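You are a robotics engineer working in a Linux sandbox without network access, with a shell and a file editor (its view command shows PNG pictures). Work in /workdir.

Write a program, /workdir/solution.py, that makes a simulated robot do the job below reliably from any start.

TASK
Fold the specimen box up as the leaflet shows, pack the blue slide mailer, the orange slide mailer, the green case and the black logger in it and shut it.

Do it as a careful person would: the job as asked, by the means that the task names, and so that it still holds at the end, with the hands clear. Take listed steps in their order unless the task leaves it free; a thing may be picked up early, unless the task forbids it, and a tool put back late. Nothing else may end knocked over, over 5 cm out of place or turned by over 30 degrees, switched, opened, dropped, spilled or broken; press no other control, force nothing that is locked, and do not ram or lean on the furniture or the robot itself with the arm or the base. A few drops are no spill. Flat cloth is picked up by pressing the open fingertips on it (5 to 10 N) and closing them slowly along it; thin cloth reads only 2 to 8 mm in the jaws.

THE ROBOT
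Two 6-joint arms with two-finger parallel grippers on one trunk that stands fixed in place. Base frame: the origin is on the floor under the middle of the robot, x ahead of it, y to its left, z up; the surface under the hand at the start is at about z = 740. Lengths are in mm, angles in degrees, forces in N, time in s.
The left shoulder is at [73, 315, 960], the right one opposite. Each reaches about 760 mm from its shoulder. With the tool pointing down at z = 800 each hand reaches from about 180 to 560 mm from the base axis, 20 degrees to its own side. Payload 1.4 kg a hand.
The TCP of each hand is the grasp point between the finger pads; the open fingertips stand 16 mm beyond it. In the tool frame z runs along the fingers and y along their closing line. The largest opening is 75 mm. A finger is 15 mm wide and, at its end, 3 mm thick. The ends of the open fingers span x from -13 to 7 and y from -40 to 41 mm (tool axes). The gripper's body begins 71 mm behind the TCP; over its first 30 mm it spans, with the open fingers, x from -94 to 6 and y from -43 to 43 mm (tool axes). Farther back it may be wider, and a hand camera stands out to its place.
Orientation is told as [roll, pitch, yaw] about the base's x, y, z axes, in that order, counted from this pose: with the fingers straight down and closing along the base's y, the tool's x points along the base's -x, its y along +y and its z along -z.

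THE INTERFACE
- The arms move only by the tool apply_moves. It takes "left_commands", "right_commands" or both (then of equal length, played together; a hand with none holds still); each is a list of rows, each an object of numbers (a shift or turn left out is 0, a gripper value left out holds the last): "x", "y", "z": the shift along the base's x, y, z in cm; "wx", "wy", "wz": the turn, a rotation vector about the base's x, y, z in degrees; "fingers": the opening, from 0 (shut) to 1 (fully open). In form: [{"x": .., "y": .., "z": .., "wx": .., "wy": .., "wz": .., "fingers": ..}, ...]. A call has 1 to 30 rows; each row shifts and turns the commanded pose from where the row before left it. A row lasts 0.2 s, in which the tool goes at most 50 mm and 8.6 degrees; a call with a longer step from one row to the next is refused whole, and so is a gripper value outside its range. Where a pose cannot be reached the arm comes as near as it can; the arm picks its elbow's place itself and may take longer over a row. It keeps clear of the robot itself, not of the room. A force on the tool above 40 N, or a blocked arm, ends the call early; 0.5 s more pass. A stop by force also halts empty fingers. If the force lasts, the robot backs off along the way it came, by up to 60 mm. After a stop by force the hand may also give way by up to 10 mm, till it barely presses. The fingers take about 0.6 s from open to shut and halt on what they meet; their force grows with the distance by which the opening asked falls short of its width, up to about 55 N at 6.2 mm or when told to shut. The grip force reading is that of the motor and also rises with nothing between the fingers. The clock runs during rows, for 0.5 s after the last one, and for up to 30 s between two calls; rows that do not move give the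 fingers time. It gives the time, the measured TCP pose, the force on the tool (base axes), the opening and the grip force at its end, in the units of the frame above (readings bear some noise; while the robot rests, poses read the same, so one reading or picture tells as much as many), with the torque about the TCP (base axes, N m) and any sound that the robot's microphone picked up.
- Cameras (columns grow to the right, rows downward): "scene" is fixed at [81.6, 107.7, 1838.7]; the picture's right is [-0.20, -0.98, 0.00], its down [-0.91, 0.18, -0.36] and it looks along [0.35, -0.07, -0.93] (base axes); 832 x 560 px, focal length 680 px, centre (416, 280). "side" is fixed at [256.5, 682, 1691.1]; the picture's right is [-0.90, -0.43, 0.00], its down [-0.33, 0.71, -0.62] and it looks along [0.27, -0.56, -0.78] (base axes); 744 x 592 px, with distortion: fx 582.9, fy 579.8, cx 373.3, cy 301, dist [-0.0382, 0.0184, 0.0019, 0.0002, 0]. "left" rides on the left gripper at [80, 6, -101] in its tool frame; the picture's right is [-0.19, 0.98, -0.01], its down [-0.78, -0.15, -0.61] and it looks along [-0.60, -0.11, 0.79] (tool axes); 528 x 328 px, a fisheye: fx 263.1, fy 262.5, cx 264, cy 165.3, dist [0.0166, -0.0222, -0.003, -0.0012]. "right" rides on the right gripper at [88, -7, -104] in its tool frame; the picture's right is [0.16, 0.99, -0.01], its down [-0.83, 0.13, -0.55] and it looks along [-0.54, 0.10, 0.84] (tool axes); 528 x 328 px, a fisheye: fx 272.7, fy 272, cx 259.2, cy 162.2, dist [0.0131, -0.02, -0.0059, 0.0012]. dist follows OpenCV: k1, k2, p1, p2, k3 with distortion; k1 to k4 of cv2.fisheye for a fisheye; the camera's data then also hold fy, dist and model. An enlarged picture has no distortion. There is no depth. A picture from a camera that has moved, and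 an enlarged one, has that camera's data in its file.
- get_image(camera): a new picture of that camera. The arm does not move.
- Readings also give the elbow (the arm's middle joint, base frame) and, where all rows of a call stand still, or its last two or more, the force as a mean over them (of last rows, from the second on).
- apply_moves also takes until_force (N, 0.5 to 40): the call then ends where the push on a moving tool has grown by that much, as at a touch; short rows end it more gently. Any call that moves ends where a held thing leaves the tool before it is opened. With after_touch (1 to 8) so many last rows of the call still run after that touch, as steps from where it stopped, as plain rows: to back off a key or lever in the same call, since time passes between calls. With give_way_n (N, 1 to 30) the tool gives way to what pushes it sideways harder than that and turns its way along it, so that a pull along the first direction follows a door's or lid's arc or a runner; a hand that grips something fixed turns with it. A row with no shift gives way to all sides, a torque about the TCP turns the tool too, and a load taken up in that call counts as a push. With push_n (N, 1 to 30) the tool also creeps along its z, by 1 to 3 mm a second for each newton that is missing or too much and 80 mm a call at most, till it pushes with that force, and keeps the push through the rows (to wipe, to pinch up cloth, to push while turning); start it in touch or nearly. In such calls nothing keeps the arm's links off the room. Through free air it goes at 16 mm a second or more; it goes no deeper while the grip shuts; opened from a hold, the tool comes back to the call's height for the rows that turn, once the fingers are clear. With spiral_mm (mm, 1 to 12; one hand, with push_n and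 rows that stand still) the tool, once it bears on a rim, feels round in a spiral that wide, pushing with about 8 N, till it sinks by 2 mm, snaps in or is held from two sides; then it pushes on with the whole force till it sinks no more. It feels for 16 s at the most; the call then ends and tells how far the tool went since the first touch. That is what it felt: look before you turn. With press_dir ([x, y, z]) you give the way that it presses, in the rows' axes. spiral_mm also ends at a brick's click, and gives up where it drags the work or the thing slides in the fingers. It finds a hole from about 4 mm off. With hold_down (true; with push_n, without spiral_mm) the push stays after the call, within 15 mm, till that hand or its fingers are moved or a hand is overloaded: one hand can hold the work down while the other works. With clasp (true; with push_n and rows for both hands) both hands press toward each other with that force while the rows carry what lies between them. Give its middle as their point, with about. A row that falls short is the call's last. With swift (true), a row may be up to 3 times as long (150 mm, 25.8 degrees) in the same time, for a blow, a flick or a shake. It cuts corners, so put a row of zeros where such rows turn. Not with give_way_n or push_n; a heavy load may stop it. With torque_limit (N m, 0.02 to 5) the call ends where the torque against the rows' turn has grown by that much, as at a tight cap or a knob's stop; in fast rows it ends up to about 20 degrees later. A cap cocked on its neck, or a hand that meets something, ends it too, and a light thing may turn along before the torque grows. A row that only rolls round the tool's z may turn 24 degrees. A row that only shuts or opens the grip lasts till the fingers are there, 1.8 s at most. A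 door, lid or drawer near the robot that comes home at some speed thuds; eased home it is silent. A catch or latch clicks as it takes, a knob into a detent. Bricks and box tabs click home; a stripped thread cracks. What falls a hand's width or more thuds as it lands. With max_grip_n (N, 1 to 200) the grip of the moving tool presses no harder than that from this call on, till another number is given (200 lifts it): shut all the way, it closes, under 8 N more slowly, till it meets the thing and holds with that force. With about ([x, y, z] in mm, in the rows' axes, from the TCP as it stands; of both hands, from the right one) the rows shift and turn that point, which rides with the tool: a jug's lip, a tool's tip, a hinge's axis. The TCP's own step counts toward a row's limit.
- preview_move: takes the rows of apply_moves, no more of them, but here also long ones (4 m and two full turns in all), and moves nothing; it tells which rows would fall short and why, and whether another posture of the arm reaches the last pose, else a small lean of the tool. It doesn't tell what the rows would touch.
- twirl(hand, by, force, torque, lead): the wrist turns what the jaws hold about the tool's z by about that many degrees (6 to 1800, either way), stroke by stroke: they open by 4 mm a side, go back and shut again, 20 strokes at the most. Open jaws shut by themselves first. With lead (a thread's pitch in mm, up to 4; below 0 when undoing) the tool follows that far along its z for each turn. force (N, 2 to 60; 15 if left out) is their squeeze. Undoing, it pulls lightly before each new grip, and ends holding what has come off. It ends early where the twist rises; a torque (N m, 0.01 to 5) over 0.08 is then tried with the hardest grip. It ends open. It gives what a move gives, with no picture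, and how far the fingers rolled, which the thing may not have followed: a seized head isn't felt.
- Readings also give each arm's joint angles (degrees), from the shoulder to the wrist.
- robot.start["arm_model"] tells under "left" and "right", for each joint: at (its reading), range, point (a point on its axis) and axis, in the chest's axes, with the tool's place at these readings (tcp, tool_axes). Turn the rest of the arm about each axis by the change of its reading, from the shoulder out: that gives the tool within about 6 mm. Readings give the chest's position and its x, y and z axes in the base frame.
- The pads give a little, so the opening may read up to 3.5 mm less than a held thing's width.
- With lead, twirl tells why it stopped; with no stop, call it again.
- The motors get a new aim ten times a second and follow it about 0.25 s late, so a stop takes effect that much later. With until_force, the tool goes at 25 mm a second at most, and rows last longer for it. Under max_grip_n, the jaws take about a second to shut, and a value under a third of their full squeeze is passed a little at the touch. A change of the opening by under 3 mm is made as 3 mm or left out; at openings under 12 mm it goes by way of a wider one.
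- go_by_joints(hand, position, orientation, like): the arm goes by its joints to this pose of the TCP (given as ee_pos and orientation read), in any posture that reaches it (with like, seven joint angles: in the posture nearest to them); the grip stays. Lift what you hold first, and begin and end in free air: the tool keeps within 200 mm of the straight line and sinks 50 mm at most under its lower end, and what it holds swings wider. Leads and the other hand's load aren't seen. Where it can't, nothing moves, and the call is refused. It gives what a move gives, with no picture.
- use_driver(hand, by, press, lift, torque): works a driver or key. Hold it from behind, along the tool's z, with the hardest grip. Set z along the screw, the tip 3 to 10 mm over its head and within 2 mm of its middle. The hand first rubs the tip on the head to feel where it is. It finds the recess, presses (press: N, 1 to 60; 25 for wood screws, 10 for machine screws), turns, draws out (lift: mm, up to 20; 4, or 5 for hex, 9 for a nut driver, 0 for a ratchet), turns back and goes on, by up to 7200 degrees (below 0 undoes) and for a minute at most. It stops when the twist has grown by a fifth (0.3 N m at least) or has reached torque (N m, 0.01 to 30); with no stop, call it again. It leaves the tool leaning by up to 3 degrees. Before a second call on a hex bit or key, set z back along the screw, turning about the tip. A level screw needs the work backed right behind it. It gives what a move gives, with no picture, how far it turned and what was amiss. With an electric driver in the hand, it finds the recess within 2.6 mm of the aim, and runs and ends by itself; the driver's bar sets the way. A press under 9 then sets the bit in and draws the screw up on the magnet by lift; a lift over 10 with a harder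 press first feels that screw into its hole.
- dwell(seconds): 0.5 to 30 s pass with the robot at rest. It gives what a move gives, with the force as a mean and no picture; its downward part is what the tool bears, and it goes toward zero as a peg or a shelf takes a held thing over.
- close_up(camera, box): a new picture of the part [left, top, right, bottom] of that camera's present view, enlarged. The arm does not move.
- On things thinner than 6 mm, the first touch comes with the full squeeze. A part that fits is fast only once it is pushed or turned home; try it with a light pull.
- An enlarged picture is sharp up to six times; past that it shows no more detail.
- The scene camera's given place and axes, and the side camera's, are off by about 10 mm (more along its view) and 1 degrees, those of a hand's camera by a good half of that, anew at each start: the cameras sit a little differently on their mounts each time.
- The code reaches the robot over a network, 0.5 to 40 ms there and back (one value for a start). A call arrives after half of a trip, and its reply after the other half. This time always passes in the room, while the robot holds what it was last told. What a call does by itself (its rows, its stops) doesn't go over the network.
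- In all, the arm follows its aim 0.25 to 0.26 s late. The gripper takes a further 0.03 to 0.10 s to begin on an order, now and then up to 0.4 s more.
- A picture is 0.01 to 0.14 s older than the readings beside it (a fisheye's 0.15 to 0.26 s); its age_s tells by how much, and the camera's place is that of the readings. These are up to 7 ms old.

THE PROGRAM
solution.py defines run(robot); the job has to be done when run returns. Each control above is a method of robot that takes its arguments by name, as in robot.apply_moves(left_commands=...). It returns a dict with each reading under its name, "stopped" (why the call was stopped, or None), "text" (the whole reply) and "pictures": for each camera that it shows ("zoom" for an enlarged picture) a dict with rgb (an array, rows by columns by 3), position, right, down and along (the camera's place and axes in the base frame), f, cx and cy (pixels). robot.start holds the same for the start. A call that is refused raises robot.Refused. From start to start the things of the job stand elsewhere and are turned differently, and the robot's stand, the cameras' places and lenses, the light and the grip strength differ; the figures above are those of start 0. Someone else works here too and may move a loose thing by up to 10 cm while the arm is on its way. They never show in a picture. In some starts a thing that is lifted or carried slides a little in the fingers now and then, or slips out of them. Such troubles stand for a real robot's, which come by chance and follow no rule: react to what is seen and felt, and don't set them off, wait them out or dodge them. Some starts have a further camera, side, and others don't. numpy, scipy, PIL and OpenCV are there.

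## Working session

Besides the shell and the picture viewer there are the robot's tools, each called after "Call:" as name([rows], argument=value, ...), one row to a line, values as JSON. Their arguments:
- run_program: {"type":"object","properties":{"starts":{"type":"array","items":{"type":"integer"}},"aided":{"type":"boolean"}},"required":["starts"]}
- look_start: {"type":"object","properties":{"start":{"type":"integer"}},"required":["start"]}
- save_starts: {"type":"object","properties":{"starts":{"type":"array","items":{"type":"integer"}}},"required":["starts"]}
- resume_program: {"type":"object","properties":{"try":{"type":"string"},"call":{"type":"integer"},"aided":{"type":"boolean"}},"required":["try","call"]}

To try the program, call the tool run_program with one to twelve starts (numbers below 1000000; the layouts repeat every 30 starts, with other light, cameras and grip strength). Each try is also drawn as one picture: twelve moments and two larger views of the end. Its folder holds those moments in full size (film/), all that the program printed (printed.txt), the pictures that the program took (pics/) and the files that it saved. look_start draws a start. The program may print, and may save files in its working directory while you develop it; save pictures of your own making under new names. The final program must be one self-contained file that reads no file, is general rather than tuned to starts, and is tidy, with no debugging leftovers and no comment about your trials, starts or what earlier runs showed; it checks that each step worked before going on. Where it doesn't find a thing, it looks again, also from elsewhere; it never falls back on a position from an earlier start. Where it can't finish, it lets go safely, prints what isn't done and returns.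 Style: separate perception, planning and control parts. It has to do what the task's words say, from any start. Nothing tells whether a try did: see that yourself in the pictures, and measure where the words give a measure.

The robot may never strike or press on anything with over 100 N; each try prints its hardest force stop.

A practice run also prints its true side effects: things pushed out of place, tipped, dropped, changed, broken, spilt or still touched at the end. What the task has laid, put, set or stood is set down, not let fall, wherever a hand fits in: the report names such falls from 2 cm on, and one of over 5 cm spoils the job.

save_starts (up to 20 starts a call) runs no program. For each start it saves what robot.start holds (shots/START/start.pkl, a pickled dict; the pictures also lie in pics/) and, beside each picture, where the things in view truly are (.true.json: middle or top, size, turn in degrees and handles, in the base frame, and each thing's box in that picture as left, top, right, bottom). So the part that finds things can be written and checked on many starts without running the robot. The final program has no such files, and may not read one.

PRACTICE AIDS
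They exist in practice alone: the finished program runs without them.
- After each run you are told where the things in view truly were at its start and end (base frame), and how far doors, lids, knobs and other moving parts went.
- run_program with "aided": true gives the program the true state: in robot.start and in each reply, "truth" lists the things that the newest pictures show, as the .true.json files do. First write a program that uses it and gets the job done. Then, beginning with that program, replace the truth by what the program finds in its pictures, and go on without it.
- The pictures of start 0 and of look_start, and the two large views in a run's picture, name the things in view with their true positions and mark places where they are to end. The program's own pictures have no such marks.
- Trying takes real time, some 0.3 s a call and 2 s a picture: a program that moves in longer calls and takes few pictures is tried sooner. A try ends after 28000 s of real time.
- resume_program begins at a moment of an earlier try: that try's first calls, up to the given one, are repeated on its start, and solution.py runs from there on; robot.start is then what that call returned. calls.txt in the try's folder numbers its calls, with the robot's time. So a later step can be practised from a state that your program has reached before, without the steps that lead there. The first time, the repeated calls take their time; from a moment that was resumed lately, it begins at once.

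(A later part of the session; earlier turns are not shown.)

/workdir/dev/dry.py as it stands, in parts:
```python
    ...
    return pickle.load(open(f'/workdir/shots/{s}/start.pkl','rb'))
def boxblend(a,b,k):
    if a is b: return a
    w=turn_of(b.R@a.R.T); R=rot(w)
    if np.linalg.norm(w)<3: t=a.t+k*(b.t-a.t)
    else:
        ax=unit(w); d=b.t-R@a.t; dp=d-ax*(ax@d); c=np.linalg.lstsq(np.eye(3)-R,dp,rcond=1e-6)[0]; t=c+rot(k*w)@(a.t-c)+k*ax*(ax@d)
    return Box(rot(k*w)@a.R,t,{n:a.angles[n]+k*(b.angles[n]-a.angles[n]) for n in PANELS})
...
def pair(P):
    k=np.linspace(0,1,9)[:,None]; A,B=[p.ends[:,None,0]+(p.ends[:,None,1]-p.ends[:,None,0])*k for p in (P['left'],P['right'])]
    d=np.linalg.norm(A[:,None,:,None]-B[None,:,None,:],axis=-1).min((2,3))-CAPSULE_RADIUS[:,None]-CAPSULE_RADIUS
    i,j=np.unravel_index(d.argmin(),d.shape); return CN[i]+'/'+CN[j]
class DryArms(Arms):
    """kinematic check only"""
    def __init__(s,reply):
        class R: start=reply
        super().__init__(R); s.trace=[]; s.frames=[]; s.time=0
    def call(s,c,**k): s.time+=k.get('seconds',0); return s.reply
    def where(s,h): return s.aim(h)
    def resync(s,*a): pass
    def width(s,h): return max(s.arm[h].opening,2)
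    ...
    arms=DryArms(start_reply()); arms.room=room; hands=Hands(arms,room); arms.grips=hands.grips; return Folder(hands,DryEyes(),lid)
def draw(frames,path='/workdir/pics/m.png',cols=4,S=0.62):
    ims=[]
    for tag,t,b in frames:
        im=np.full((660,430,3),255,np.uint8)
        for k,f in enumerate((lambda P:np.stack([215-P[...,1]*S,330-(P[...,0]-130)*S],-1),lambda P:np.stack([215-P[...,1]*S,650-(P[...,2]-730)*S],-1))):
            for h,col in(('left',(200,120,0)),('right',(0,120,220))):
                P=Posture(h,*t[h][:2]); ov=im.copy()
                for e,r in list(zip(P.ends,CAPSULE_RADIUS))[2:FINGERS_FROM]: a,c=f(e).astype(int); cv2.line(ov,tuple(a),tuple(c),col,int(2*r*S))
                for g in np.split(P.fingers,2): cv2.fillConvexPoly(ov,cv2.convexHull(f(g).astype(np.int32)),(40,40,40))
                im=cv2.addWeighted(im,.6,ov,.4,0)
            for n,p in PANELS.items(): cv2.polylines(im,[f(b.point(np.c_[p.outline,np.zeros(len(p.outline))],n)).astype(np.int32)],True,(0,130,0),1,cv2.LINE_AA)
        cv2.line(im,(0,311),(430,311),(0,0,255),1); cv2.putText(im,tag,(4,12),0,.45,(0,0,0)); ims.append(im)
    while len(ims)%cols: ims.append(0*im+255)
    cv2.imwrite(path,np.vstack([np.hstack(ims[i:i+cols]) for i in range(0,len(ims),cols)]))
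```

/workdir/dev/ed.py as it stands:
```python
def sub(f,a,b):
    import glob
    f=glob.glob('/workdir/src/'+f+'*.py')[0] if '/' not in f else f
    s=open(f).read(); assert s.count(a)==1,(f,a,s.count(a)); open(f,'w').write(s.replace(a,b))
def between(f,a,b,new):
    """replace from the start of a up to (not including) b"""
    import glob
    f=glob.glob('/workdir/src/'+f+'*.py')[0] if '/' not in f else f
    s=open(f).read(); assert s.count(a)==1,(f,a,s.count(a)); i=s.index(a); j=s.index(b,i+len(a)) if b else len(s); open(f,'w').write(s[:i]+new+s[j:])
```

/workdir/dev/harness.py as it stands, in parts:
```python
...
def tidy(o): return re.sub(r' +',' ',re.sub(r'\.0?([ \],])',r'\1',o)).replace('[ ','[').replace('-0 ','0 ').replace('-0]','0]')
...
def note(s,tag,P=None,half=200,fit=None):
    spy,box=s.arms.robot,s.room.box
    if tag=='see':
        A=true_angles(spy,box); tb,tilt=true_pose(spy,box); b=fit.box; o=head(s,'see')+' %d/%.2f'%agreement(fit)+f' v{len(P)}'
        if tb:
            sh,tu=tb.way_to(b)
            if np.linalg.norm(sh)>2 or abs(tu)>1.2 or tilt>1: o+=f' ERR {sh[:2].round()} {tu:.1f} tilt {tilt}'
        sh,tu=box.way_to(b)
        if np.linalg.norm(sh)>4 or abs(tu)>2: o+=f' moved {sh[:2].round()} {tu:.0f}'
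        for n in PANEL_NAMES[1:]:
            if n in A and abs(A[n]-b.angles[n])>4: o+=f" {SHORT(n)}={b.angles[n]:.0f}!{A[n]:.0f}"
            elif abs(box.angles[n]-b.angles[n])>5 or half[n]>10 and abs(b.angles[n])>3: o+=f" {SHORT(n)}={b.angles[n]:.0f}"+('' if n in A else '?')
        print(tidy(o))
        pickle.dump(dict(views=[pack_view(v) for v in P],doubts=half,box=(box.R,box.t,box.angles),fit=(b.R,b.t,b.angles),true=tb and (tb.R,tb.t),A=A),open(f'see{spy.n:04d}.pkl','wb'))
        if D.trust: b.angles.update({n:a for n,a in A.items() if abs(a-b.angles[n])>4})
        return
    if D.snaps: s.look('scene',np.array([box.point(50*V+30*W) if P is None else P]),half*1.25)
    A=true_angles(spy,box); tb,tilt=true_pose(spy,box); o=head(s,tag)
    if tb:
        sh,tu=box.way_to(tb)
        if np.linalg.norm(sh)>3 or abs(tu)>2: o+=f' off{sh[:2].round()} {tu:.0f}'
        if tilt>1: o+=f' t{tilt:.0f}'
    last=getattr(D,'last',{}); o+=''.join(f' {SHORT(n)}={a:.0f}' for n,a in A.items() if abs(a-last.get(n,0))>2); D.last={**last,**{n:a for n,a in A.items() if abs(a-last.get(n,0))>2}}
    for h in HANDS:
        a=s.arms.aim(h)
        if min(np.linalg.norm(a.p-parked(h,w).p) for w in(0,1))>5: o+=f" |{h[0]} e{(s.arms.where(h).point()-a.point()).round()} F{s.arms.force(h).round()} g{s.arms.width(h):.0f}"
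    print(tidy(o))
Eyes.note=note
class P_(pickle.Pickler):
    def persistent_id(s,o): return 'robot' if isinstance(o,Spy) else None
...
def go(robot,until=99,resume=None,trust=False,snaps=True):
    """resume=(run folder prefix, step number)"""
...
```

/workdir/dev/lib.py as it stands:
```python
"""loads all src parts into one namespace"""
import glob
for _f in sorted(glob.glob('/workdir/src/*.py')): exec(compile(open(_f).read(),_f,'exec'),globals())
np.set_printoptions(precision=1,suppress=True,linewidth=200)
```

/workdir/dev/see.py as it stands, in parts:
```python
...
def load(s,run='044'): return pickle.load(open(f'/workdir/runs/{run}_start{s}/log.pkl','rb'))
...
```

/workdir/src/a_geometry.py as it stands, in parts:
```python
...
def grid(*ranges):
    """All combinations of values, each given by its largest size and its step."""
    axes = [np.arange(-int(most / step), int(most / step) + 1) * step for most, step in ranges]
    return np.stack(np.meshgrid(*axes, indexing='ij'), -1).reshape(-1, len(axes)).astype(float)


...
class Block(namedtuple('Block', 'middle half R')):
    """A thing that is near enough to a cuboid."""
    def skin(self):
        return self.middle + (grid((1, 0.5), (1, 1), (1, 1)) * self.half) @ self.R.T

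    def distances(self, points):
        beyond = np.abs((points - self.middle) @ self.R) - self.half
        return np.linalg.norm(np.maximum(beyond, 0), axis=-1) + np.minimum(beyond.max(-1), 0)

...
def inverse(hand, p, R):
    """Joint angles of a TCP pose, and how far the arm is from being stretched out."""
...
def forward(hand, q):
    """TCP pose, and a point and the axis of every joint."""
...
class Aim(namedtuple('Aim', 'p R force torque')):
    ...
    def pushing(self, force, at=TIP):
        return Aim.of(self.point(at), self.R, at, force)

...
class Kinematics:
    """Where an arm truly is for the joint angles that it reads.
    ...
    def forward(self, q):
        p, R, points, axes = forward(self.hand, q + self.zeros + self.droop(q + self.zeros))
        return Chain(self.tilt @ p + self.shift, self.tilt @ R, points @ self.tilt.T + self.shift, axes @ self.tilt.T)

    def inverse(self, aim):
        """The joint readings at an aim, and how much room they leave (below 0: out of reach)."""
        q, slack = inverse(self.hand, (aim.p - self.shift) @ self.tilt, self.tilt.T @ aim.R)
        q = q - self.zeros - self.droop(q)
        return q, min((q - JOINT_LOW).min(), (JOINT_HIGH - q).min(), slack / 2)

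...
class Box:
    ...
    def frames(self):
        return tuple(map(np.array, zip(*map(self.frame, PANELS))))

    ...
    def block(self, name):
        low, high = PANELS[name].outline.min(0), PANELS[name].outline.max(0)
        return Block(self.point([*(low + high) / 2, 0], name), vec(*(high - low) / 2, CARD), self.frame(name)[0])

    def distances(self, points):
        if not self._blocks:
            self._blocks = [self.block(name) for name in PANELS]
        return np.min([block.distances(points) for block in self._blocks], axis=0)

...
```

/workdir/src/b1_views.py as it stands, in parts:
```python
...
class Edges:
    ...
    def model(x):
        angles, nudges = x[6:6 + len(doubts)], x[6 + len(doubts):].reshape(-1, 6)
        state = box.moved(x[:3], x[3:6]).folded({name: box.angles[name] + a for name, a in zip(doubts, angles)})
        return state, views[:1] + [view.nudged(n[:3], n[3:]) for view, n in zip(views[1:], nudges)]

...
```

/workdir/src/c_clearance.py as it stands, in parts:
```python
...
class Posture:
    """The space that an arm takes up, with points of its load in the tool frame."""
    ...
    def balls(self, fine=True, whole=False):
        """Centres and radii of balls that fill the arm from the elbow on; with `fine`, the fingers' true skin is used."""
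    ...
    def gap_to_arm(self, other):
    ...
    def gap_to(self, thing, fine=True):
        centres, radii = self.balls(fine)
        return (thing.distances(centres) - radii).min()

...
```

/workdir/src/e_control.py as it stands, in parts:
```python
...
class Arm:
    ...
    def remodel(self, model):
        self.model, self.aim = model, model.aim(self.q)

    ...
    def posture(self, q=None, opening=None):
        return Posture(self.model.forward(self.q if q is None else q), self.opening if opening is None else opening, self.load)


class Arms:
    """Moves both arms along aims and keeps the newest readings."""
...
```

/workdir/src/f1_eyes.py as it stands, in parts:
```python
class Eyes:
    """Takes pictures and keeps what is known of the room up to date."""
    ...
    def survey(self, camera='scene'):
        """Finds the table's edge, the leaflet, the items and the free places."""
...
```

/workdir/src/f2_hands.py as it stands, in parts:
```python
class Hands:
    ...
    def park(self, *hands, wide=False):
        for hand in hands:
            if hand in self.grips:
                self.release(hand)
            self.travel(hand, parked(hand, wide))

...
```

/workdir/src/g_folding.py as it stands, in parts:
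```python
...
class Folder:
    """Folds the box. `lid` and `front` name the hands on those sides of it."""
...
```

```bash
cd /workdir && python3 - <<'E'
import sys; sys.path.insert(0,'dev')
from ed import *
old=open('dev/dry.py').read()
head=old[old.index('def boxblend'):old.index('class DryArms')]
draw=old[old.index('def draw'):].replace("P=Posture(h,*t[h][:2])","P=t[h][0]")
new='''"""offline run of the whole job with faked perception: code errors, reach, clearances.  python3 dry.py START [seed] [until]"""
import harness, lib, inspect, time
from harness import *
S=pickle.load(open('/workdir/pics/survey.pkl','rb')); O=pickle.load(open('/workdir/pics/starts.pkl','rb'))
'''+head+'''
class Fake:
    class Refused(Exception): pass
    def __init__(s,n): s.start=pickle.load(open(f'/workdir/shots/{n}/start.pkl','rb')); s.clock=0
    def __getattr__(s,name):
        def f(**k):
            s.clock+=k.get('seconds',0)+.2*len(k.get('left_commands') or k.get('right_commands') or [])+.5*(name=='apply_moves'); P=s.start['pictures']
            pics={'get_image':P,'close_up':{'zoom':P.get(k.get('camera'))}}.get(name,{})
            return {**s.start,'clock':s.clock,'stopped':None,'text':'','pictures':pics}
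        return f
class T: trace=[]; frames=[]; boxes=None; check=True
def frame_of(*names):
    f=sys._getframe()
    while f and f.f_code.co_name not in names: f=f.f_back
    return f
def width(s,h):
    f=frame_of('transfer')
    return f.f_locals['plan'].width if f and s.arm[h].opening==0 else max(s.arm[h].opening,2)
def commands(s,aims):
    out=real_commands(s,aims); snap(s); return out
def snap(s): T.trace.append({h:(a.q,a.opening) for h,a in s.arm.items()})
def move(s,paths,*a,**k):
    flush(); T.before=T.job.room.box; f=frame_of('carry'); T.boxes=f and f.f_locals['boxes']; T.hands=list(paths); s.clicks+=1
    names=[]; f=sys._getframe(1)
    while len(names)<3:
        if f.f_code.co_name not in('move','grip','<lambda>'): names.append(f'{f.f_code.co_name}:{f.f_lineno}')
        f=f.f_back
    T.tag='<'.join(names); real_move(s,paths,*a,**k); snap(s)
def flush():
    Tr=T.trace; T.trace=[]
    if not Tr or not T.check or T.tag.startswith('travel'): return
    m={}; job=T.job; room=job.room
    def low(k,v,x=''):
        if v<m.get(k,(1e9,))[0]: m[k]=(v,x)
    for i,t in enumerate(Tr):
        if i%2 and i<len(Tr)-1: continue
        k=min(1,(i+1)/max(1,len(Tr)-1)); b=T.boxes[max(0,int(round(k*len(T.boxes)))-1)] if T.boxes else boxblend(T.before,room.box,k)
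        P={h:Posture(job.arms.arm[h].model.forward(q),o) for h,(q,o) in t.items()}
        g=P['left'].gap_to_arm(P['right'])-20; low('arms',g,pair(P) if g<0 else '')
        for h in T.hands:
            q=t[h][0]; mo=job.arms.arm[h].model; low(h[0]+' reach',mo.inverse(mo.aim(q))[1]-T.reach,tidy(str(q.round()))); low(h[0]+' plate',P[h].gap_to(PLATE,False)-20)
            c,r=P[h].balls(True); low(h[0]+' table',(c[:,2]-r)[r>0].min()-room.table-5)
            for n in PANELS: low(f'{h[0]} {n}',(b.block(n).distances(c)-r)[r>0].min())
            for n,B in room.blocks.items():
                if n=='leaflet' or not T.tag.startswith(('transfer','set_down','pull','lift_off')): low(f'{h[0]} {n}',(B.distances(c)-r).min())
        for n,B in room.blocks.items():
            if n not in job.packer.packed and not frame_of('pack'): low(f'box {n}',b.distances(B.skin()).min()-3)
    bad={k:v for k,v in m.items() if v[0]<0}
    T.frames.append((T.tag,{h:(P[h],) for h in P},room.box))
    if bad: print('  !',len(T.frames)-1,T.tag,'|',', '.join(f'{k} {v[0]:.0f} {v[1]}' for k,v in bad.items()))
def ready(job):
    s=T.start; room=job.room; b=Box(*O[s]['tb']); room.table=b.t[2]-1.5; room.edge=S[s]['edge']; l=Block(*S[s]['leaflet']); R=l.R@rot(25*V); T.job=job
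    room.blocks['leaflet']=Block(l.middle-l.R@(l.half*(1,0,1))+R@(l.half*(1,0,1)),l.half,R)
    for n,t in {**O.get(s*31+30,O[s])['items'],**O[s]['items']}.items(): room.blocks[n]=Block(vec(*t['centre'][:2],room.table+t['size'][2]/2),vec(*t['size'])/2,rot(t['yaw']*W))
    for k,n in enumerate(ITEM_SIZES): room.blocks.setdefault(n,Block(vec(420,480+70*k,room.table+9),ITEM_SIZES[n]/2,np.eye(3)))
    room.box=Box(b.R*vec(np.sign(b.R[1,1]),1,1),b.t); job.eyes.bare=vec(450,80,room.table)+grid((250,15),(560,15),(0,1))
    rng=np.random.default_rng(T.seed)
    for h in HANDS: job.arms.arm[h].remodel(Kinematics(h,Kinematics.DOUBTS*rng.normal(size=18)*bool(T.seed)))
    job.hands.park(*HANDS,wide=True); job.folder=Folder(job.hands,job.eyes)
real_commands,real_move=Arms._commands,Arms.move
Arms._commands,Arms.move,Arms.width,Arms.where,Arms.resync=commands,move,width,lambda s,h:s.aim(h).pushing(0*W),lambda *a:None
Arms.postures=lambda s:[a.posture() for a in s.arm.values()]
Job.get_ready=ready
lib.track=lambda box,views,doubts,*a,**k:Fit(box,views,None,None,None); harness.agreement=lib.agreement=lambda *a:(100,1.0)
lib.find_item=lambda view,table,name,*a:T.job.room.blocks.get(name); Eyes.table_colour=lambda *a:1
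VIEWS={}
Eyes.take=lambda s,c,p=None:s.told[c]; Eyes.unmasked=lambda s,c,v:v; harness.pack_view=lambda v:None; harness.dump=lambda j:b''
def dry(start,seed=0,until=99,check=True,reach=6):
    T.start,T.seed,T.trace,T.frames,T.check,T.reach=start,seed,[],[],check,reach if not seed else 1; os.makedirs(f'/tmp/dry{os.getpid()}',exist_ok=True); os.chdir(f'/tmp/dry{os.getpid()}'); out=sys.stdout
    go(Fake(start),until); flush(); sys.stdout=out; L=open('out.txt').read().split('\\n')
    print(f'# {start}/{seed} {T.job.arms.reply["clock"]:.0f}s'); print('\\n'.join(l[:230] for l in L if l and not l.startswith(('[','== ')) or 'DONE' in l))
'''+draw+'''if __name__=='__main__': dry(*map(int,sys.argv[1:]))
'''
open('dev/dry.py','w').write(new)
sub('/workdir/dev/harness.py',"half[n]>10","half.get(n,0)>10")
sub('/workdir/dev/harness.py',"Eyes.note=note\n","""def safe_note(*a,**k):
    try: note(*a,**k)
    except Trouble: raise
    except Exception: traceback.print_exc(limit=-1,file=sys.stdout)
Eyes.note=safe_note
""")
E
cd dev && time python3 dry.py 3
```

```text
# 3/0 884s
  ! 112 carry:78<fold:90<crease_wing:288 | r flap -19 
  ! 113 carry:78<fold:90<crease:94 | r flap -19 
  ! 114 carry:78<fold:90<crease:96 | r flap -11 
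  ! 120 carry:78<fold:90<crease_wing:288 | r flap -19 
  ! 121 carry:78<fold:90<crease:94 | r flap -19 
  ! 122 carry:78<fold:90<crease:96 | r flap -11 
== DONE
real	0m16.267s
user	0m16.033s
sys	0m0.146s
```

```bash
cd /workdir; dev/stub "D.tries={1:2,2:2,3:2,4:1,5:1,6:2,7:2,8:1,13:1}; go(robot,trust=True)"
```

```text
(no output)
```

Call:
run_program(starts=[0,3,8,14,21,25], aided=true)

```text
start 0: the program ran to its end; ended at 1456 s after 756 calls; force stops 0; side effects: none; picture: runs/050_start0/film.png
truly, at the start (base frame, mm): specimen box middle [473.0, -13.0, 741.0], turned -7.0 degrees; blue slide mailer middle [622.0, -324.0, 748.0], turned -24.0 degrees; specimen box inside top [473.0, -11.0, 743.0], turned -7.0 degrees; orange slide mailer middle [668.0, 454.0, 748.0], turned -146.0 degrees; green case middle [535.0, 404.0, 749.0], turned 144.0 degrees; black logger middle [449.0, 414.0, 748.0], turned -19.0 degrees; specimen box inner wall middle [453.0, -176.0, 741.0], turned to -0.0 degrees (shut 90.0, open 0.0); specimen box wall top middle [456.0, -148.0, 741.0], turned to -0.0 degrees (shut 90.0, open 0.0); specimen box left front ear middle [344.0, -105.0, 741.0], turned to -0.0 degrees (shut 90.0, open 0.0); specimen box front wall middle [460.0, -119.0, 741.0], turned to -0.0 degrees (shut 90.0, open 0.0); specimen box right front ear middle [576.0, -133.0, 741.0], turned to -0.0 degrees (shut 90.0, open 0.0)
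truly, at the end (base frame, mm): specimen box middle [427.0, 2.0, 741.0], turned 0.0 degrees; blue slide mailer middle [622.0, -324.0, 748.0], turned -24.0 degrees; specimen box inside top [427.0, 3.0, 743.0], turned 0.0 degrees; orange slide mailer middle [668.0, 454.0, 748.0], turned -146.0 degrees; green case middle [372.0, 33.0, 752.0], turned 180.0 degrees; black logger middle [378.0, -23.0, 751.0], turned -91.0 degrees; specimen box lid flap middle [426.0, 232.0, 902.0], turned to 47.4 degrees (shut 90.0, open 0.0); specimen box left lid wing middle [340.0, 166.0, 843.0], turned to 91.8 degrees (shut 90.0, open 0.0); specimen box lid middle [426.0, 178.0, 827.0], turned to 6.4 degrees (shut 90.0, open 0.0); specimen box right lid wing middle [513.0, 167.0, 843.0], turned to 91.6 degrees (shut 90.0, open 0.0); specimen box left front ear middle [364.0, -77.0, 767.0], turned to 89.6 degrees (shut 90.0, open 0.0); specimen box left back ear middle [363.0, 80.0, 767.0], turned to 90.3 degrees (shut 90.0, open 0.0); specimen box back wall middle [427.0, 103.0, 757.0], turned to 38.3 degrees (shut 90.0, open 0.0); specimen box wall top middle [427.0, -77.0, 793.0], turned to 81.7 degrees (shut 90.0, open 0.0); specimen box front wall middle [427.0, -80.0, 767.0], turned to 89.5 degrees (shut 90.0, open 0.0); specimen box inner wall middle [427.0, -73.0, 768.0], turned to 97.4 degrees (shut 90.0, open 0.0)
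truly, parts that move: specimen box inner wall turns from 90 (shut) to 0 (open) degrees: -0 at the start, -0 to 102 on the way, 97.4 at the end; specimen box wall top turns from 90 (shut) to 0 (open) degrees: -0 at the start, -0.1 to 98.2 on the way, 81.7 at the end; specimen box left front ear turns from 90 (shut) to 0 (open) degrees: -0 at the start, -18.5 to 156.9 on the way, 89.6 at the end; specimen box front wall turns from 90 (shut) to 0 (open) degrees: -0 at the start, -0.9 to 90.6 on the way, 89.5 at the end; specimen box right front ear turns from 90 (shut) to 0 (open) degrees: -0 at the start, -20.2 to 157.8 on the way, 89.6 at the end; specimen box left back ear turns from 90 (shut) to 0 (open) degrees: 0 at the start, -18.8 to 158.4 on the way, 90.3 at the end; specimen box left side turns from 90 (shut) to 0 (open) degrees: 0 at the start, -0.9 to 144.3 on the way, 88.9 at the end; specimen box left lid wing turns from 90 (shut) to 0 (open) degrees: 0 at the start, 0 to 153.3 on the way, 91.8 at the end

start 3: the program ran to its end; ended at 1583 s after 814 calls; force stops 0; side effects: none; picture: runs/050_start3/film.png
truly, at the start (base frame, mm): specimen box middle [494.0, 267.0, 735.0], turned 148.0 degrees; blue slide mailer middle [421.0, 572.0, 742.0], turned 172.0 degrees; specimen box inside top [494.0, 265.0, 736.0], turned 148.0 degrees; orange slide mailer middle [615.0, 538.0, 742.0], turned 150.0 degrees; green case middle [413.0, -144.0, 743.0], turned 61.0 degrees; black logger middle [406.0, 480.0, 741.0], turned -114.0 degrees; specimen box lid flap middle [334.0, 5.0, 735.0], turned to 0.0 degrees (shut 90.0, open 0.0); specimen box right lid wing middle [292.0, 141.0, 735.0], turned to 0.0 degrees (shut 90.0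, open 0.0); specimen box lid middle [385.0, 88.0, 735.0], turned to 0.0 degrees (shut 90.0, open 0.0); specimen box left lid wing middle [474.0, 30.0, 735.0], turned to 0.0 degrees (shut 90.0, open 0.0); specimen box right back ear middle [339.0, 237.0, 735.0], turned to 0.0 degrees (shut 90.0, open 0.0); specimen box right front ear middle [451.0, 420.0, 735.0], turned to -0.0 degrees (shut 90.0, open 0.0); specimen box right side middle [395.0, 328.0, 735.0], turned to 0.0 degrees (shut 90.0, open 0.0); specimen box back wall middle [438.0, 175.0, 735.0], turned to -0.0 degrees (shut 90.0, open 0.0); specimen box left back ear middle [538.0, 115.0, 735.0], turned to 0.0 degrees (shut 90.0, open 0.0); specimen box front wall middle [551.0, 358.0, 735.0], turned to -0.0 degrees (shut 90.0, open 0.0)
truly, at the end (base frame, mm): specimen box middle [394.0, 1.0, 735.0], turned -180.0 degrees; blue slide mailer middle [417.0, -30.0, 745.0], turned -180.0 degrees; specimen box inside top [394.0, -1.0, 736.0], turned -180.0 degrees; orange slide mailer middle [615.0, 538.0, 742.0], turned 150.0 degrees; green case middle [342.0, -31.0, 746.0], turned 0.0 degrees; black logger middle [344.0, 28.0, 744.0], turned -90.0 degrees; specimen box lid flap middle [394.0, -233.0, 891.0], turned to 47.6 degrees (shut 90.0, open 0.0); specimen box right lid wing middle [306.0, -166.0, 834.0], turned to 88.8 degrees (shut 90.0, open 0.0); specimen box lid middle [394.0, -177.0, 818.0], turned to 5.4 degrees (shut 90.0, open 0.0); specimen box left lid wing middle [480.0, -166.0, 834.0], turned to 91.9 degrees (shut 90.0, open 0.0); specimen box right back ear middle [330.0, -77.0, 761.0], turned to 90.5 degrees (shut 90.0, open 0.0); specimen box back wall middle [394.0, -101.0, 750.0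], turned to 37.4 degrees (shut 90.0, open 0.0); specimen box wall top middle [394.0, 80.0, 786.0], turned to 83.4 degrees (shut 90.0, open 0.0); specimen box front wall middle [393.0, 83.0, 760.0], turned to 89.5 degrees (shut 90.0, open 0.0); specimen box inner wall middle [394.0, 76.0, 761.0], turned to 95.8 degrees (shut 90.0, open 0.0); specimen box left back ear middle [457.0, -77.0, 761.0], turned to 90.2 degrees (shut 90.0, open 0.0)
truly, parts that move: specimen box lid flap turns from 90 (shut) to 0 (open) degrees: 0 at the start, -11.9 to 95.8 on the way, 47.6 at the end; specimen box right lid wing turns from 90 (shut) to 0 (open) degrees: 0 at the start, 0 to 148.5 on the way, 88.8 at the end; specimen box lid turns from 90 (shut) to 0 (open) degrees: 0 at the start, -1.6 to 18.2 on the way, 5.4 at the end; specimen box left lid wing turns from 90 (shut) to 0 (open) degrees: 0 at the start, 0 to 153.4 on the way, 91.9 at the end; specimen box right back ear turns from 90 (shut) to 0 (open) degrees: 0 at the start, -20 to 158.1 on the way, 90.5 at the end; specimen box right front ear turns from 90 (shut) to 0 (open) degrees: -0 at the start, -19.7 to 157.4 on the way, 89.6 at the end; specimen box right side turns from 90 (shut) to 0 (open) degrees: 0 at the start, 0 to 144.7 on the way, 89 at the end; specimen box back wall turns from 90 (shut) to 0 (open) degrees: -0 at the start, -9.8 to 85.8 on the way, 37.4 at the end

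start 8: the program ran to its end; ended at 314 s after 168 calls; force stops 0; side effects: none; picture: runs/050_start8/film.png
truly, at the start (base frame, mm): specimen box middle [418.0, 28.0, 745.0], turned 169.0 degrees; blue slide mailer middle [458.0, 299.0, 753.0], turned 179.0 degrees; specimen box inside top [417.0, 27.0, 746.0], turned 169.0 degrees; orange slide mailer middle [339.0, 383.0, 753.0], turned -109.0 degrees; green case middle [413.0, -356.0, 752.0], turned 131.0 degrees; black logger middle [450.0, 413.0, 752.0], turned 162.0 degrees; specimen box right back ear middle [282.0, -54.0, 745.0], turned to 0.0 degrees (shut 90.0, open 0.0); specimen box right front ear middle [323.0, 156.0, 745.0], turned to -0.0 degrees (shut 90.0, open 0.0); specimen box right lid wing middle [272.0, -160.0, 745.0], turned to 0.0 degrees (shut 90.0, open 0.0); specimen box right side middle [303.0, 51.0, 745.0], turned to 0.0 degrees (shut 90.0, open 0.0); specimen box back wall middle [397.0, -77.0, 745.0], turned to -0.0 degrees (shut 90.0, open 0.0); specimen box inner wall middle [449.0, 190.0, 745.0], turned to -0.0 degrees (shut 90.0, open 0.0); specimen box wall top middle [444.0, 162.0, 745.0], turned to -0.0 degrees (shut 90.0, open 0.0); specimen box front wall middle [438.0, 134.0, 745.0], turned to -0.0 degrees (shut 90.0, open 0.0); specimen box lid middle [378.0, -177.0, 745.0], turned to 0.0 degrees (shut 90.0, open 0.0); specimen box lid flap middle [359.0, -273.0, 745.0], turned to 0.0 degrees (shut 90.0, open 0.0)
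truly, at the end (base frame, mm): specimen box middle [396.0, 4.0, 745.0], turned 179.0 degrees; blue slide mailer middle [458.0, 299.0, 753.0], turned 179.0 degrees; specimen box inside top [396.0, 2.0, 746.0], turned 179.0 degrees; orange slide mailer middle [339.0, 383.0, 753.0], turned -109.0 degrees; green case middle [620.0, -367.0, 752.0], turned 173.0 degrees; black logger middle [450.0, 413.0, 752.0], turned 162.0 degrees; specimen box lid flap middle [393.0, -303.0, 745.0], turned to 0.0 degrees (shut 90.0, open 0.0); specimen box right lid wing middle [287.0, -208.0, 745.0], turned to 0.0 degrees (shut 90.0, open 0.0); specimen box lid middle [394.0, -205.0, 745.0], turned to 0.0 degrees (shut 90.0, open 0.0); specimen box inner wall middle [397.0, 169.0, 745.0], turned to -0.0 degrees (shut 90.0, open 0.0); specimen box right front ear middle [280.0, 113.0, 745.0], turned to 0.0 degrees (shut 90.0, open 0.0); specimen box wall top middle [397.0, 140.0, 745.0], turned to 0.1 degrees (shut 90.0, open 0.0); specimen box right back ear middle [278.0, -102.0, 745.0], turned to 0.0 degrees (shut 90.0, open 0.0); specimen box left lid wing middle [501.0, -209.0, 745.0], turned to 0.0 degrees (shut 90.0, open 0.0); specimen box front wall middle [397.0, 111.0, 745.0], turned to 0.0 degrees (shut 90.0, open 0.0); specimen box back wall middle [395.0, -103.0, 745.0], turned to -0.0 degrees (shut 90.0, open 0.0)
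truly, parts that move: specimen box right back ear turns from 90 (shut) to 0 (open) degrees: 0 at the start, 0 to 0 on the way, 0 at the end; specimen box right front ear turns from 90 (shut) to 0 (open) degrees: -0 at the start, -0 to -0 on the way, 0 at the end; specimen box right lid wing turns from 90 (shut) to 0 (open) degrees: 0 at the start, 0 to 0 on the way, 0 at the end; specimen box right side turns from 90 (shut) to 0 (open) degrees: 0 at the start, 0 to 0 on the way, 0 at the end; specimen box back wall turns from 90 (shut) to 0 (open) degrees: -0 at the start, -0 to -0 on the way, -0 at the end; specimen box inner wall turns from 90 (shut) to 0 (open) degrees: -0 at the start, -0 to -0 on the way, -0 at the end; specimen box wall top turns from 90 (shut) to 0 (open) degrees: -0 at the start, -0 to 0.1 on the way, 0.1 at the end; specimen box front wall turns from 90 (shut) to 0 (open) degrees: -0 at the start, -0 to -0 on the way, 0 at the end

start 14: the program ran to its end; ended at 356 s after 189 calls; force stops 0; side effects: none; picture: runs/050_start14/film.png
truly, at the start (base frame, mm): specimen box middle [523.0, 47.0, 732.0], turned 124.0 degrees; blue slide mailer middle [703.0, 249.0, 740.0], turned 71.0 degrees; specimen box inside top [522.0, 46.0, 734.0], turned 124.0 degrees; orange slide mailer middle [642.0, 340.0, 740.0], turned 14.0 degrees; green case middle [495.0, 277.0, 740.0], turned 109.0 degrees; black logger middle [585.0, -337.0, 740.0], turned -23.0 degrees; specimen box lid flap middle [268.0, -124.0, 732.0], turned to -0.0 degrees (shut 90.0, open 0.0); specimen box right lid wing middle [287.0, 17.0, 732.0], turned to 0.0 degrees (shut 90.0, open 0.0); specimen box lid middle [349.0, -70.0, 732.0],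 turned to -0.0 degrees (shut 90.0, open 0.0); specimen box back wall middle [434.0, -13.0, 732.0], turned to -0.0 degrees (shut 90.0, open 0.0); specimen box left lid wing middle [406.0, -160.0, 732.0], turned to 0.0 degrees (shut 90.0, open 0.0); specimen box right back ear middle [369.0, 84.0, 732.0], turned to 0.0 degrees (shut 90.0, open 0.0); specimen box left back ear middle [500.0, -110.0, 732.0], turned to 0.0 degrees (shut 90.0, open 0.0); specimen box right side middle [458.0, 144.0, 732.0], turned to 0.0 degrees (shut 90.0, open 0.0); specimen box left side middle [588.0, -51.0, 732.0], turned to 0.0 degrees (shut 90.0, open 0.0); specimen box front wall middle [612.0, 106.0, 732.0], turned to -0.0 degrees (shut 90.0, open 0.0)
truly, at the end (base frame, mm): specimen box middle [423.0, 6.0, 733.0], turned 178.0 degrees; blue slide mailer middle [703.0, 249.0, 740.0], turned 71.0 degrees; specimen box inside top [423.0, 5.0, 734.0], turned 178.0 degrees; orange slide mailer middle [642.0, 340.0, 740.0], turned 14.0 degrees; green case middle [493.0, 351.0, 740.0], turned -173.0 degrees; black logger middle [518.0, -414.0, 740.0], turned 166.0 degrees; specimen box lid flap middle [412.0, -300.0, 733.0], turned to 0.0 degrees (shut 90.0, open 0.0); specimen box right lid wing middle [309.0, -202.0, 732.0], turned to -0.0 degrees (shut 90.0, open 0.0); specimen box lid middle [415.0, -203.0, 732.0], turned to 0.0 degrees (shut 90.0, open 0.0); specimen box inner wall middle [430.0, 171.0, 733.0], turned to -0.0 degrees (shut 90.0, open 0.0); specimen box right front ear middle [310.0, 118.0, 733.0], turned to -0.0 degrees (shut 90.0, open 0.0); specimen box right back ear middle [302.0, -96.0, 733.0], turned to -0.0 degrees (shut 90.0, open 0.0); specimen box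 wall top middle [428.0, 142.0, 733.0], turned to 0.1 degrees (shut 90.0, open 0.0); specimen box left lid wing middle [522.0, -210.0, 733.0], turned to 0.5 degrees (shut 90.0, open 0.0); specimen box back wall middle [419.0, -101.0, 733.0], turned to -0.0 degrees (shut 90.0, open 0.0); specimen box front wall middle [427.0, 113.0, 733.0], turned to 0.4 degrees (shut 90.0, open 0.0)
truly, parts that move: specimen box lid flap turns from 90 (shut) to 0 (open) degrees: -0 at the start, -0 to -0 on the way, 0 at the end; specimen box right lid wing turns from 90 (shut) to 0 (open) degrees: 0 at the start, 0 to 0 on the way, -0 at the end; specimen box lid turns from 90 (shut) to 0 (open) degrees: -0 at the start, -0 to -0 on the way, 0 at the end; specimen box back wall turns from 90 (shut) to 0 (open) degrees: -0 at the start, -0 to 1.2 on the way, -0 at the end; specimen box left lid wing turns from 90 (shut) to 0 (open) degrees: 0 at the start, 0 to 0.5 on the way, 0.5 at the end; specimen box right back ear turns from 90 (shut) to 0 (open) degrees: 0 at the start, 0 to 0 on the way, -0 at the end; specimen box left back ear turns from 90 (shut) to 0 (open) degrees: 0 at the start, 0 to 0.1 on the way, 0.1 at the end; specimen box right side turns from 90 (shut) to 0 (open) degrees: 0 at the start, -1.7 to 0.7 on the way, 0.7 at the end

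start 21: the program ran to its end; ended at 1147 s after 554 calls; force stops 0; side effects: none; picture: runs/050_start21/film.png
truly, at the start (base frame, mm): specimen box middle [361.0, 237.0, 737.0], turned 157.0 degrees; blue slide mailer middle [219.0, 503.0, 744.0], turned -140.0 degrees; specimen box inside top [360.0, 236.0, 739.0], turned 157.0 degrees; orange slide mailer middle [372.0, 519.0, 744.0], turned -113.0 degrees; green case middle [440.0, -101.0, 746.0], turned 56.0 degrees; black logger middle [467.0, 467.0, 745.0], turned 17.0 degrees; specimen box lid middle [280.0, 44.0, 737.0], turned to -0.0 degrees (shut 90.0, open 0.0); specimen box right front ear middle [294.0, 382.0, 737.0], turned to -0.0 degrees (shut 90.0, open 0.0); specimen box wall top middle [413.0, 363.0, 737.0], turned to -0.0 degrees (shut 90.0, open 0.0); specimen box lid flap middle [242.0, -46.0, 737.0], turned to 0.0 degrees (shut 90.0, open 0.0); specimen box front wall middle [402.0, 336.0, 737.0], turned to -0.0 degrees (shut 90.0, open 0.0); specimen box inner wall middle [424.0, 389.0, 737.0], turned to -0.0 degrees (shut 90.0, open 0.0); specimen box left lid wing middle [377.0, 0.0, 737.0], turned to 0.0 degrees (shut 90.0, open 0.0); specimen box right lid wing middle [180.0, 83.0, 737.0], turned to 0.0 degrees (shut 90.0, open 0.0); specimen box back wall middle [319.0, 138.0, 737.0], turned to -0.0 degrees (shut 90.0, open 0.0); specimen box right side middle [252.0, 283.0, 737.0], turned to 0.0 degrees (shut 90.0, open 0.0)
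truly, at the end (base frame, mm): specimen box middle [408.0, 4.0, 737.0], turned -179.0 degrees; blue slide mailer middle [219.0, 503.0, 744.0], turned -140.0 degrees; specimen box inside top [408.0, 3.0, 739.0], turned -179.0 degrees; orange slide mailer middle [372.0, 519.0, 744.0], turned -113.0 degrees; green case middle [357.0, -26.0, 749.0], turned 1.0 degrees; black logger middle [358.0, 32.0, 748.0], turned -89.0 degrees; specimen box lid flap middle [411.0, -241.0, 883.0], turned to 47.5 degrees (shut 90.0, open 0.0); specimen box right lid wing middle [322.0, -170.0, 833.0], turned to 87.9 degrees (shut 90.0, open 0.0); specimen box lid middle [410.0, -178.0, 815.0], turned to -0.5 degrees (shut 90.0, open 0.0); specimen box left lid wing middle [497.0, -168.0, 833.0], turned to 89.5 degrees (shut 90.0, open 0.0); specimen box right front ear middle [345.0, 82.0, 764.0], turned to 89.6 degrees (shut 90.0, open 0.0); specimen box right back ear middle [346.0, -74.0, 764.0], turned to 90.3 degrees (shut 90.0, open 0.0); specimen box back wall middle [409.0, -97.0, 753.0], turned to 37.9 degrees (shut 90.0, open 0.0); specimen box wall top middle [408.0, 83.0, 789.0], turned to 80.4 degrees (shut 90.0, open 0.0); specimen box front wall middle [407.0, 86.0, 763.0], turned to 89.5 degrees (shut 90.0, open 0.0); specimen box inner wall middle [408.0, 79.0, 765.0], turned to 98.7 degrees (shut 90.0, open 0.0)
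truly, parts that move: specimen box lid turns from 90 (shut) to 0 (open) degrees: -0 at the start, -2.4 to 14.1 on the way, -0.5 at the end; specimen box right front ear turns from 90 (shut) to 0 (open) degrees: -0 at the start, -18.1 to 156.5 on the way, 89.6 at the end; specimen box wall top turns from 90 (shut) to 0 (open) degrees: -0 at the start, -0.1 to 98.2 on the way, 80.4 at the end; specimen box lid flap turns from 90 (shut) to 0 (open) degrees: 0 at the start, -9.9 to 95.9 on the way, 47.5 at the end; specimen box front wall turns from 90 (shut) to 0 (open) degrees: -0 at the start, -0.6 to 90.6 on the way, 89.5 at the end; specimen box inner wall turns from 90 (shut) to 0 (open) degrees: -0 at the start, -0 to 109.4 on the way, 98.7 at the end; specimen box left lid wing turns from 90 (shut) to 0 (open) degrees: 0 at the start, 0 to 149.5 on the way, 89.5 at the end; specimen box right lid wing turns from 90 (shut) to 0 (open) degrees: 0 at the start, 0 to 147.1 on the way, 87.9 at the end

start 25: the program ran to its end; ended at 1162 s after 556 calls; force stops 0; side effects: none; picture: runs/050_start25/film.png
truly, at the start (base frame, mm): specimen box middle [510.0, 248.0, 736.0], turned -172.0 degrees; blue slide mailer middle [357.0, 478.0, 743.0], turned 58.0 degrees; specimen box inside top [510.0, 247.0, 737.0], turned -172.0 degrees; orange slide mailer middle [391.0, -173.0, 743.0], turned 41.0 degrees; green case middle [503.0, 547.0, 744.0], turned -118.0 degrees; black logger middle [610.0, 482.0, 743.0], turned -69.0 degrees; specimen box right lid wing middle [433.0, 23.0, 736.0], turned to 0.0 degrees (shut 90.0, open 0.0); specimen box right back ear middle [408.0, 127.0, 736.0], turned to 0.0 degrees (shut 90.0, open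 0.0); specimen box right side middle [394.0, 233.0, 736.0], turned to 0.0 degrees (shut 90.0, open 0.0); specimen box lid middle [538.0, 41.0, 736.0], turned to 0.0 degrees (shut 90.0, open 0.0); specimen box back wall middle [524.0, 142.0, 736.0], turned to -0.0 degrees (shut 90.0, open 0.0); specimen box lid flap middle [551.0, -56.0, 736.0], turned to 0.0 degrees (shut 90.0, open 0.0); specimen box right front ear middle [380.0, 339.0, 736.0], turned to -0.0 degrees (shut 90.0, open 0.0); specimen box inner wall middle [488.0, 411.0, 736.0], turned to -0.0 degrees (shut 90.0, open 0.0); specimen box left lid wing middle [644.0, 52.0, 736.0], turned to 0.0 degrees (shut 90.0, open 0.0); specimen box wall top middle [492.0, 383.0, 736.0], turned to -0.0 degrees (shut 90.0, open 0.0)
truly, at the end (base frame, mm): specimen box middle [416.0, 141.0, 736.0], turned 173.0 degrees; blue slide mailer middle [435.0, 103.0, 746.0], turned -6.0 degrees; specimen box inside top [416.0, 139.0, 737.0], turned 173.0 degrees; orange slide mailer middle [438.0, 149.0, 746.0], turned -6.0 degrees; green case middle [353.0, 114.0, 747.0], turned 174.0 degrees; black logger middle [365.0, 164.0, 746.0], turned 84.0 degrees; specimen box right front ear middle [363.0, 226.0, 762.0], turned to 89.6 degrees (shut 90.0, open 0.0); specimen box wall top middle [425.0, 219.0, 787.0], turned to 87.9 degrees (shut 90.0, open 0.0); specimen box front wall middle [425.0, 222.0, 761.0], turned to 89.4 degrees (shut 90.0, open 0.0); specimen box inner wall middle [424.0, 215.0, 762.0], turned to 91.3 degrees (shut 90.0, open 0.0); specimen box right side middle [325.0, 152.0, 761.0], turned to 89.1 degrees (shut 90.0, open 0.0); specimen box left front ear middle [487.0, 212.0, 762.0], turned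 to 89.6 degrees (shut 90.0, open 0.0); specimen box lid flap middle [394.0, -49.0, 926.0], turned to 35.4 degrees (shut 90.0, open 0.0); specimen box right back ear middle [344.0, 73.0, 762.0], turned to 94.2 degrees (shut 90.0, open 0.0); specimen box left side middle [507.0, 131.0, 761.0], turned to 89.1 degrees (shut 90.0, open 0.0); specimen box right lid wing middle [314.0, 11.0, 851.0], turned to 91.5 degrees (shut 90.0, open 0.0)
truly, parts that move: specimen box right lid wing turns from 90 (shut) to 0 (open) degrees: 0 at the start, 0 to 152.9 on the way, 91.5 at the end; specimen box right back ear turns from 90 (shut) to 0 (open) degrees: 0 at the start, -17.1 to 157.9 on the way, 94.2 at the end; specimen box right side turns from 90 (shut) to 0 (open) degrees: 0 at the start, -1.2 to 143.6 on the way, 89.1 at the end; specimen box lid turns from 90 (shut) to 0 (open) degrees: 0 at the start, -2 to 38.8 on the way, 18.9 at the end; specimen box back wall turns from 90 (shut) to 0 (open) degrees: -0 at the start, -10 to 91.3 on the way, 55 at the end; specimen box lid flap turns from 90 (shut) to 0 (open) degrees: 0 at the start, -22 to 93 on the way, 35.4 at the end; specimen box right front ear turns from 90 (shut) to 0 (open) degrees: -0 at the start, -16.8 to 156.9 on the way, 89.6 at the end; specimen box inner wall turns from 90 (shut) to 0 (open) degrees: -0 at the start, -0 to 103.6 on the way, 91.3 at the end
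```

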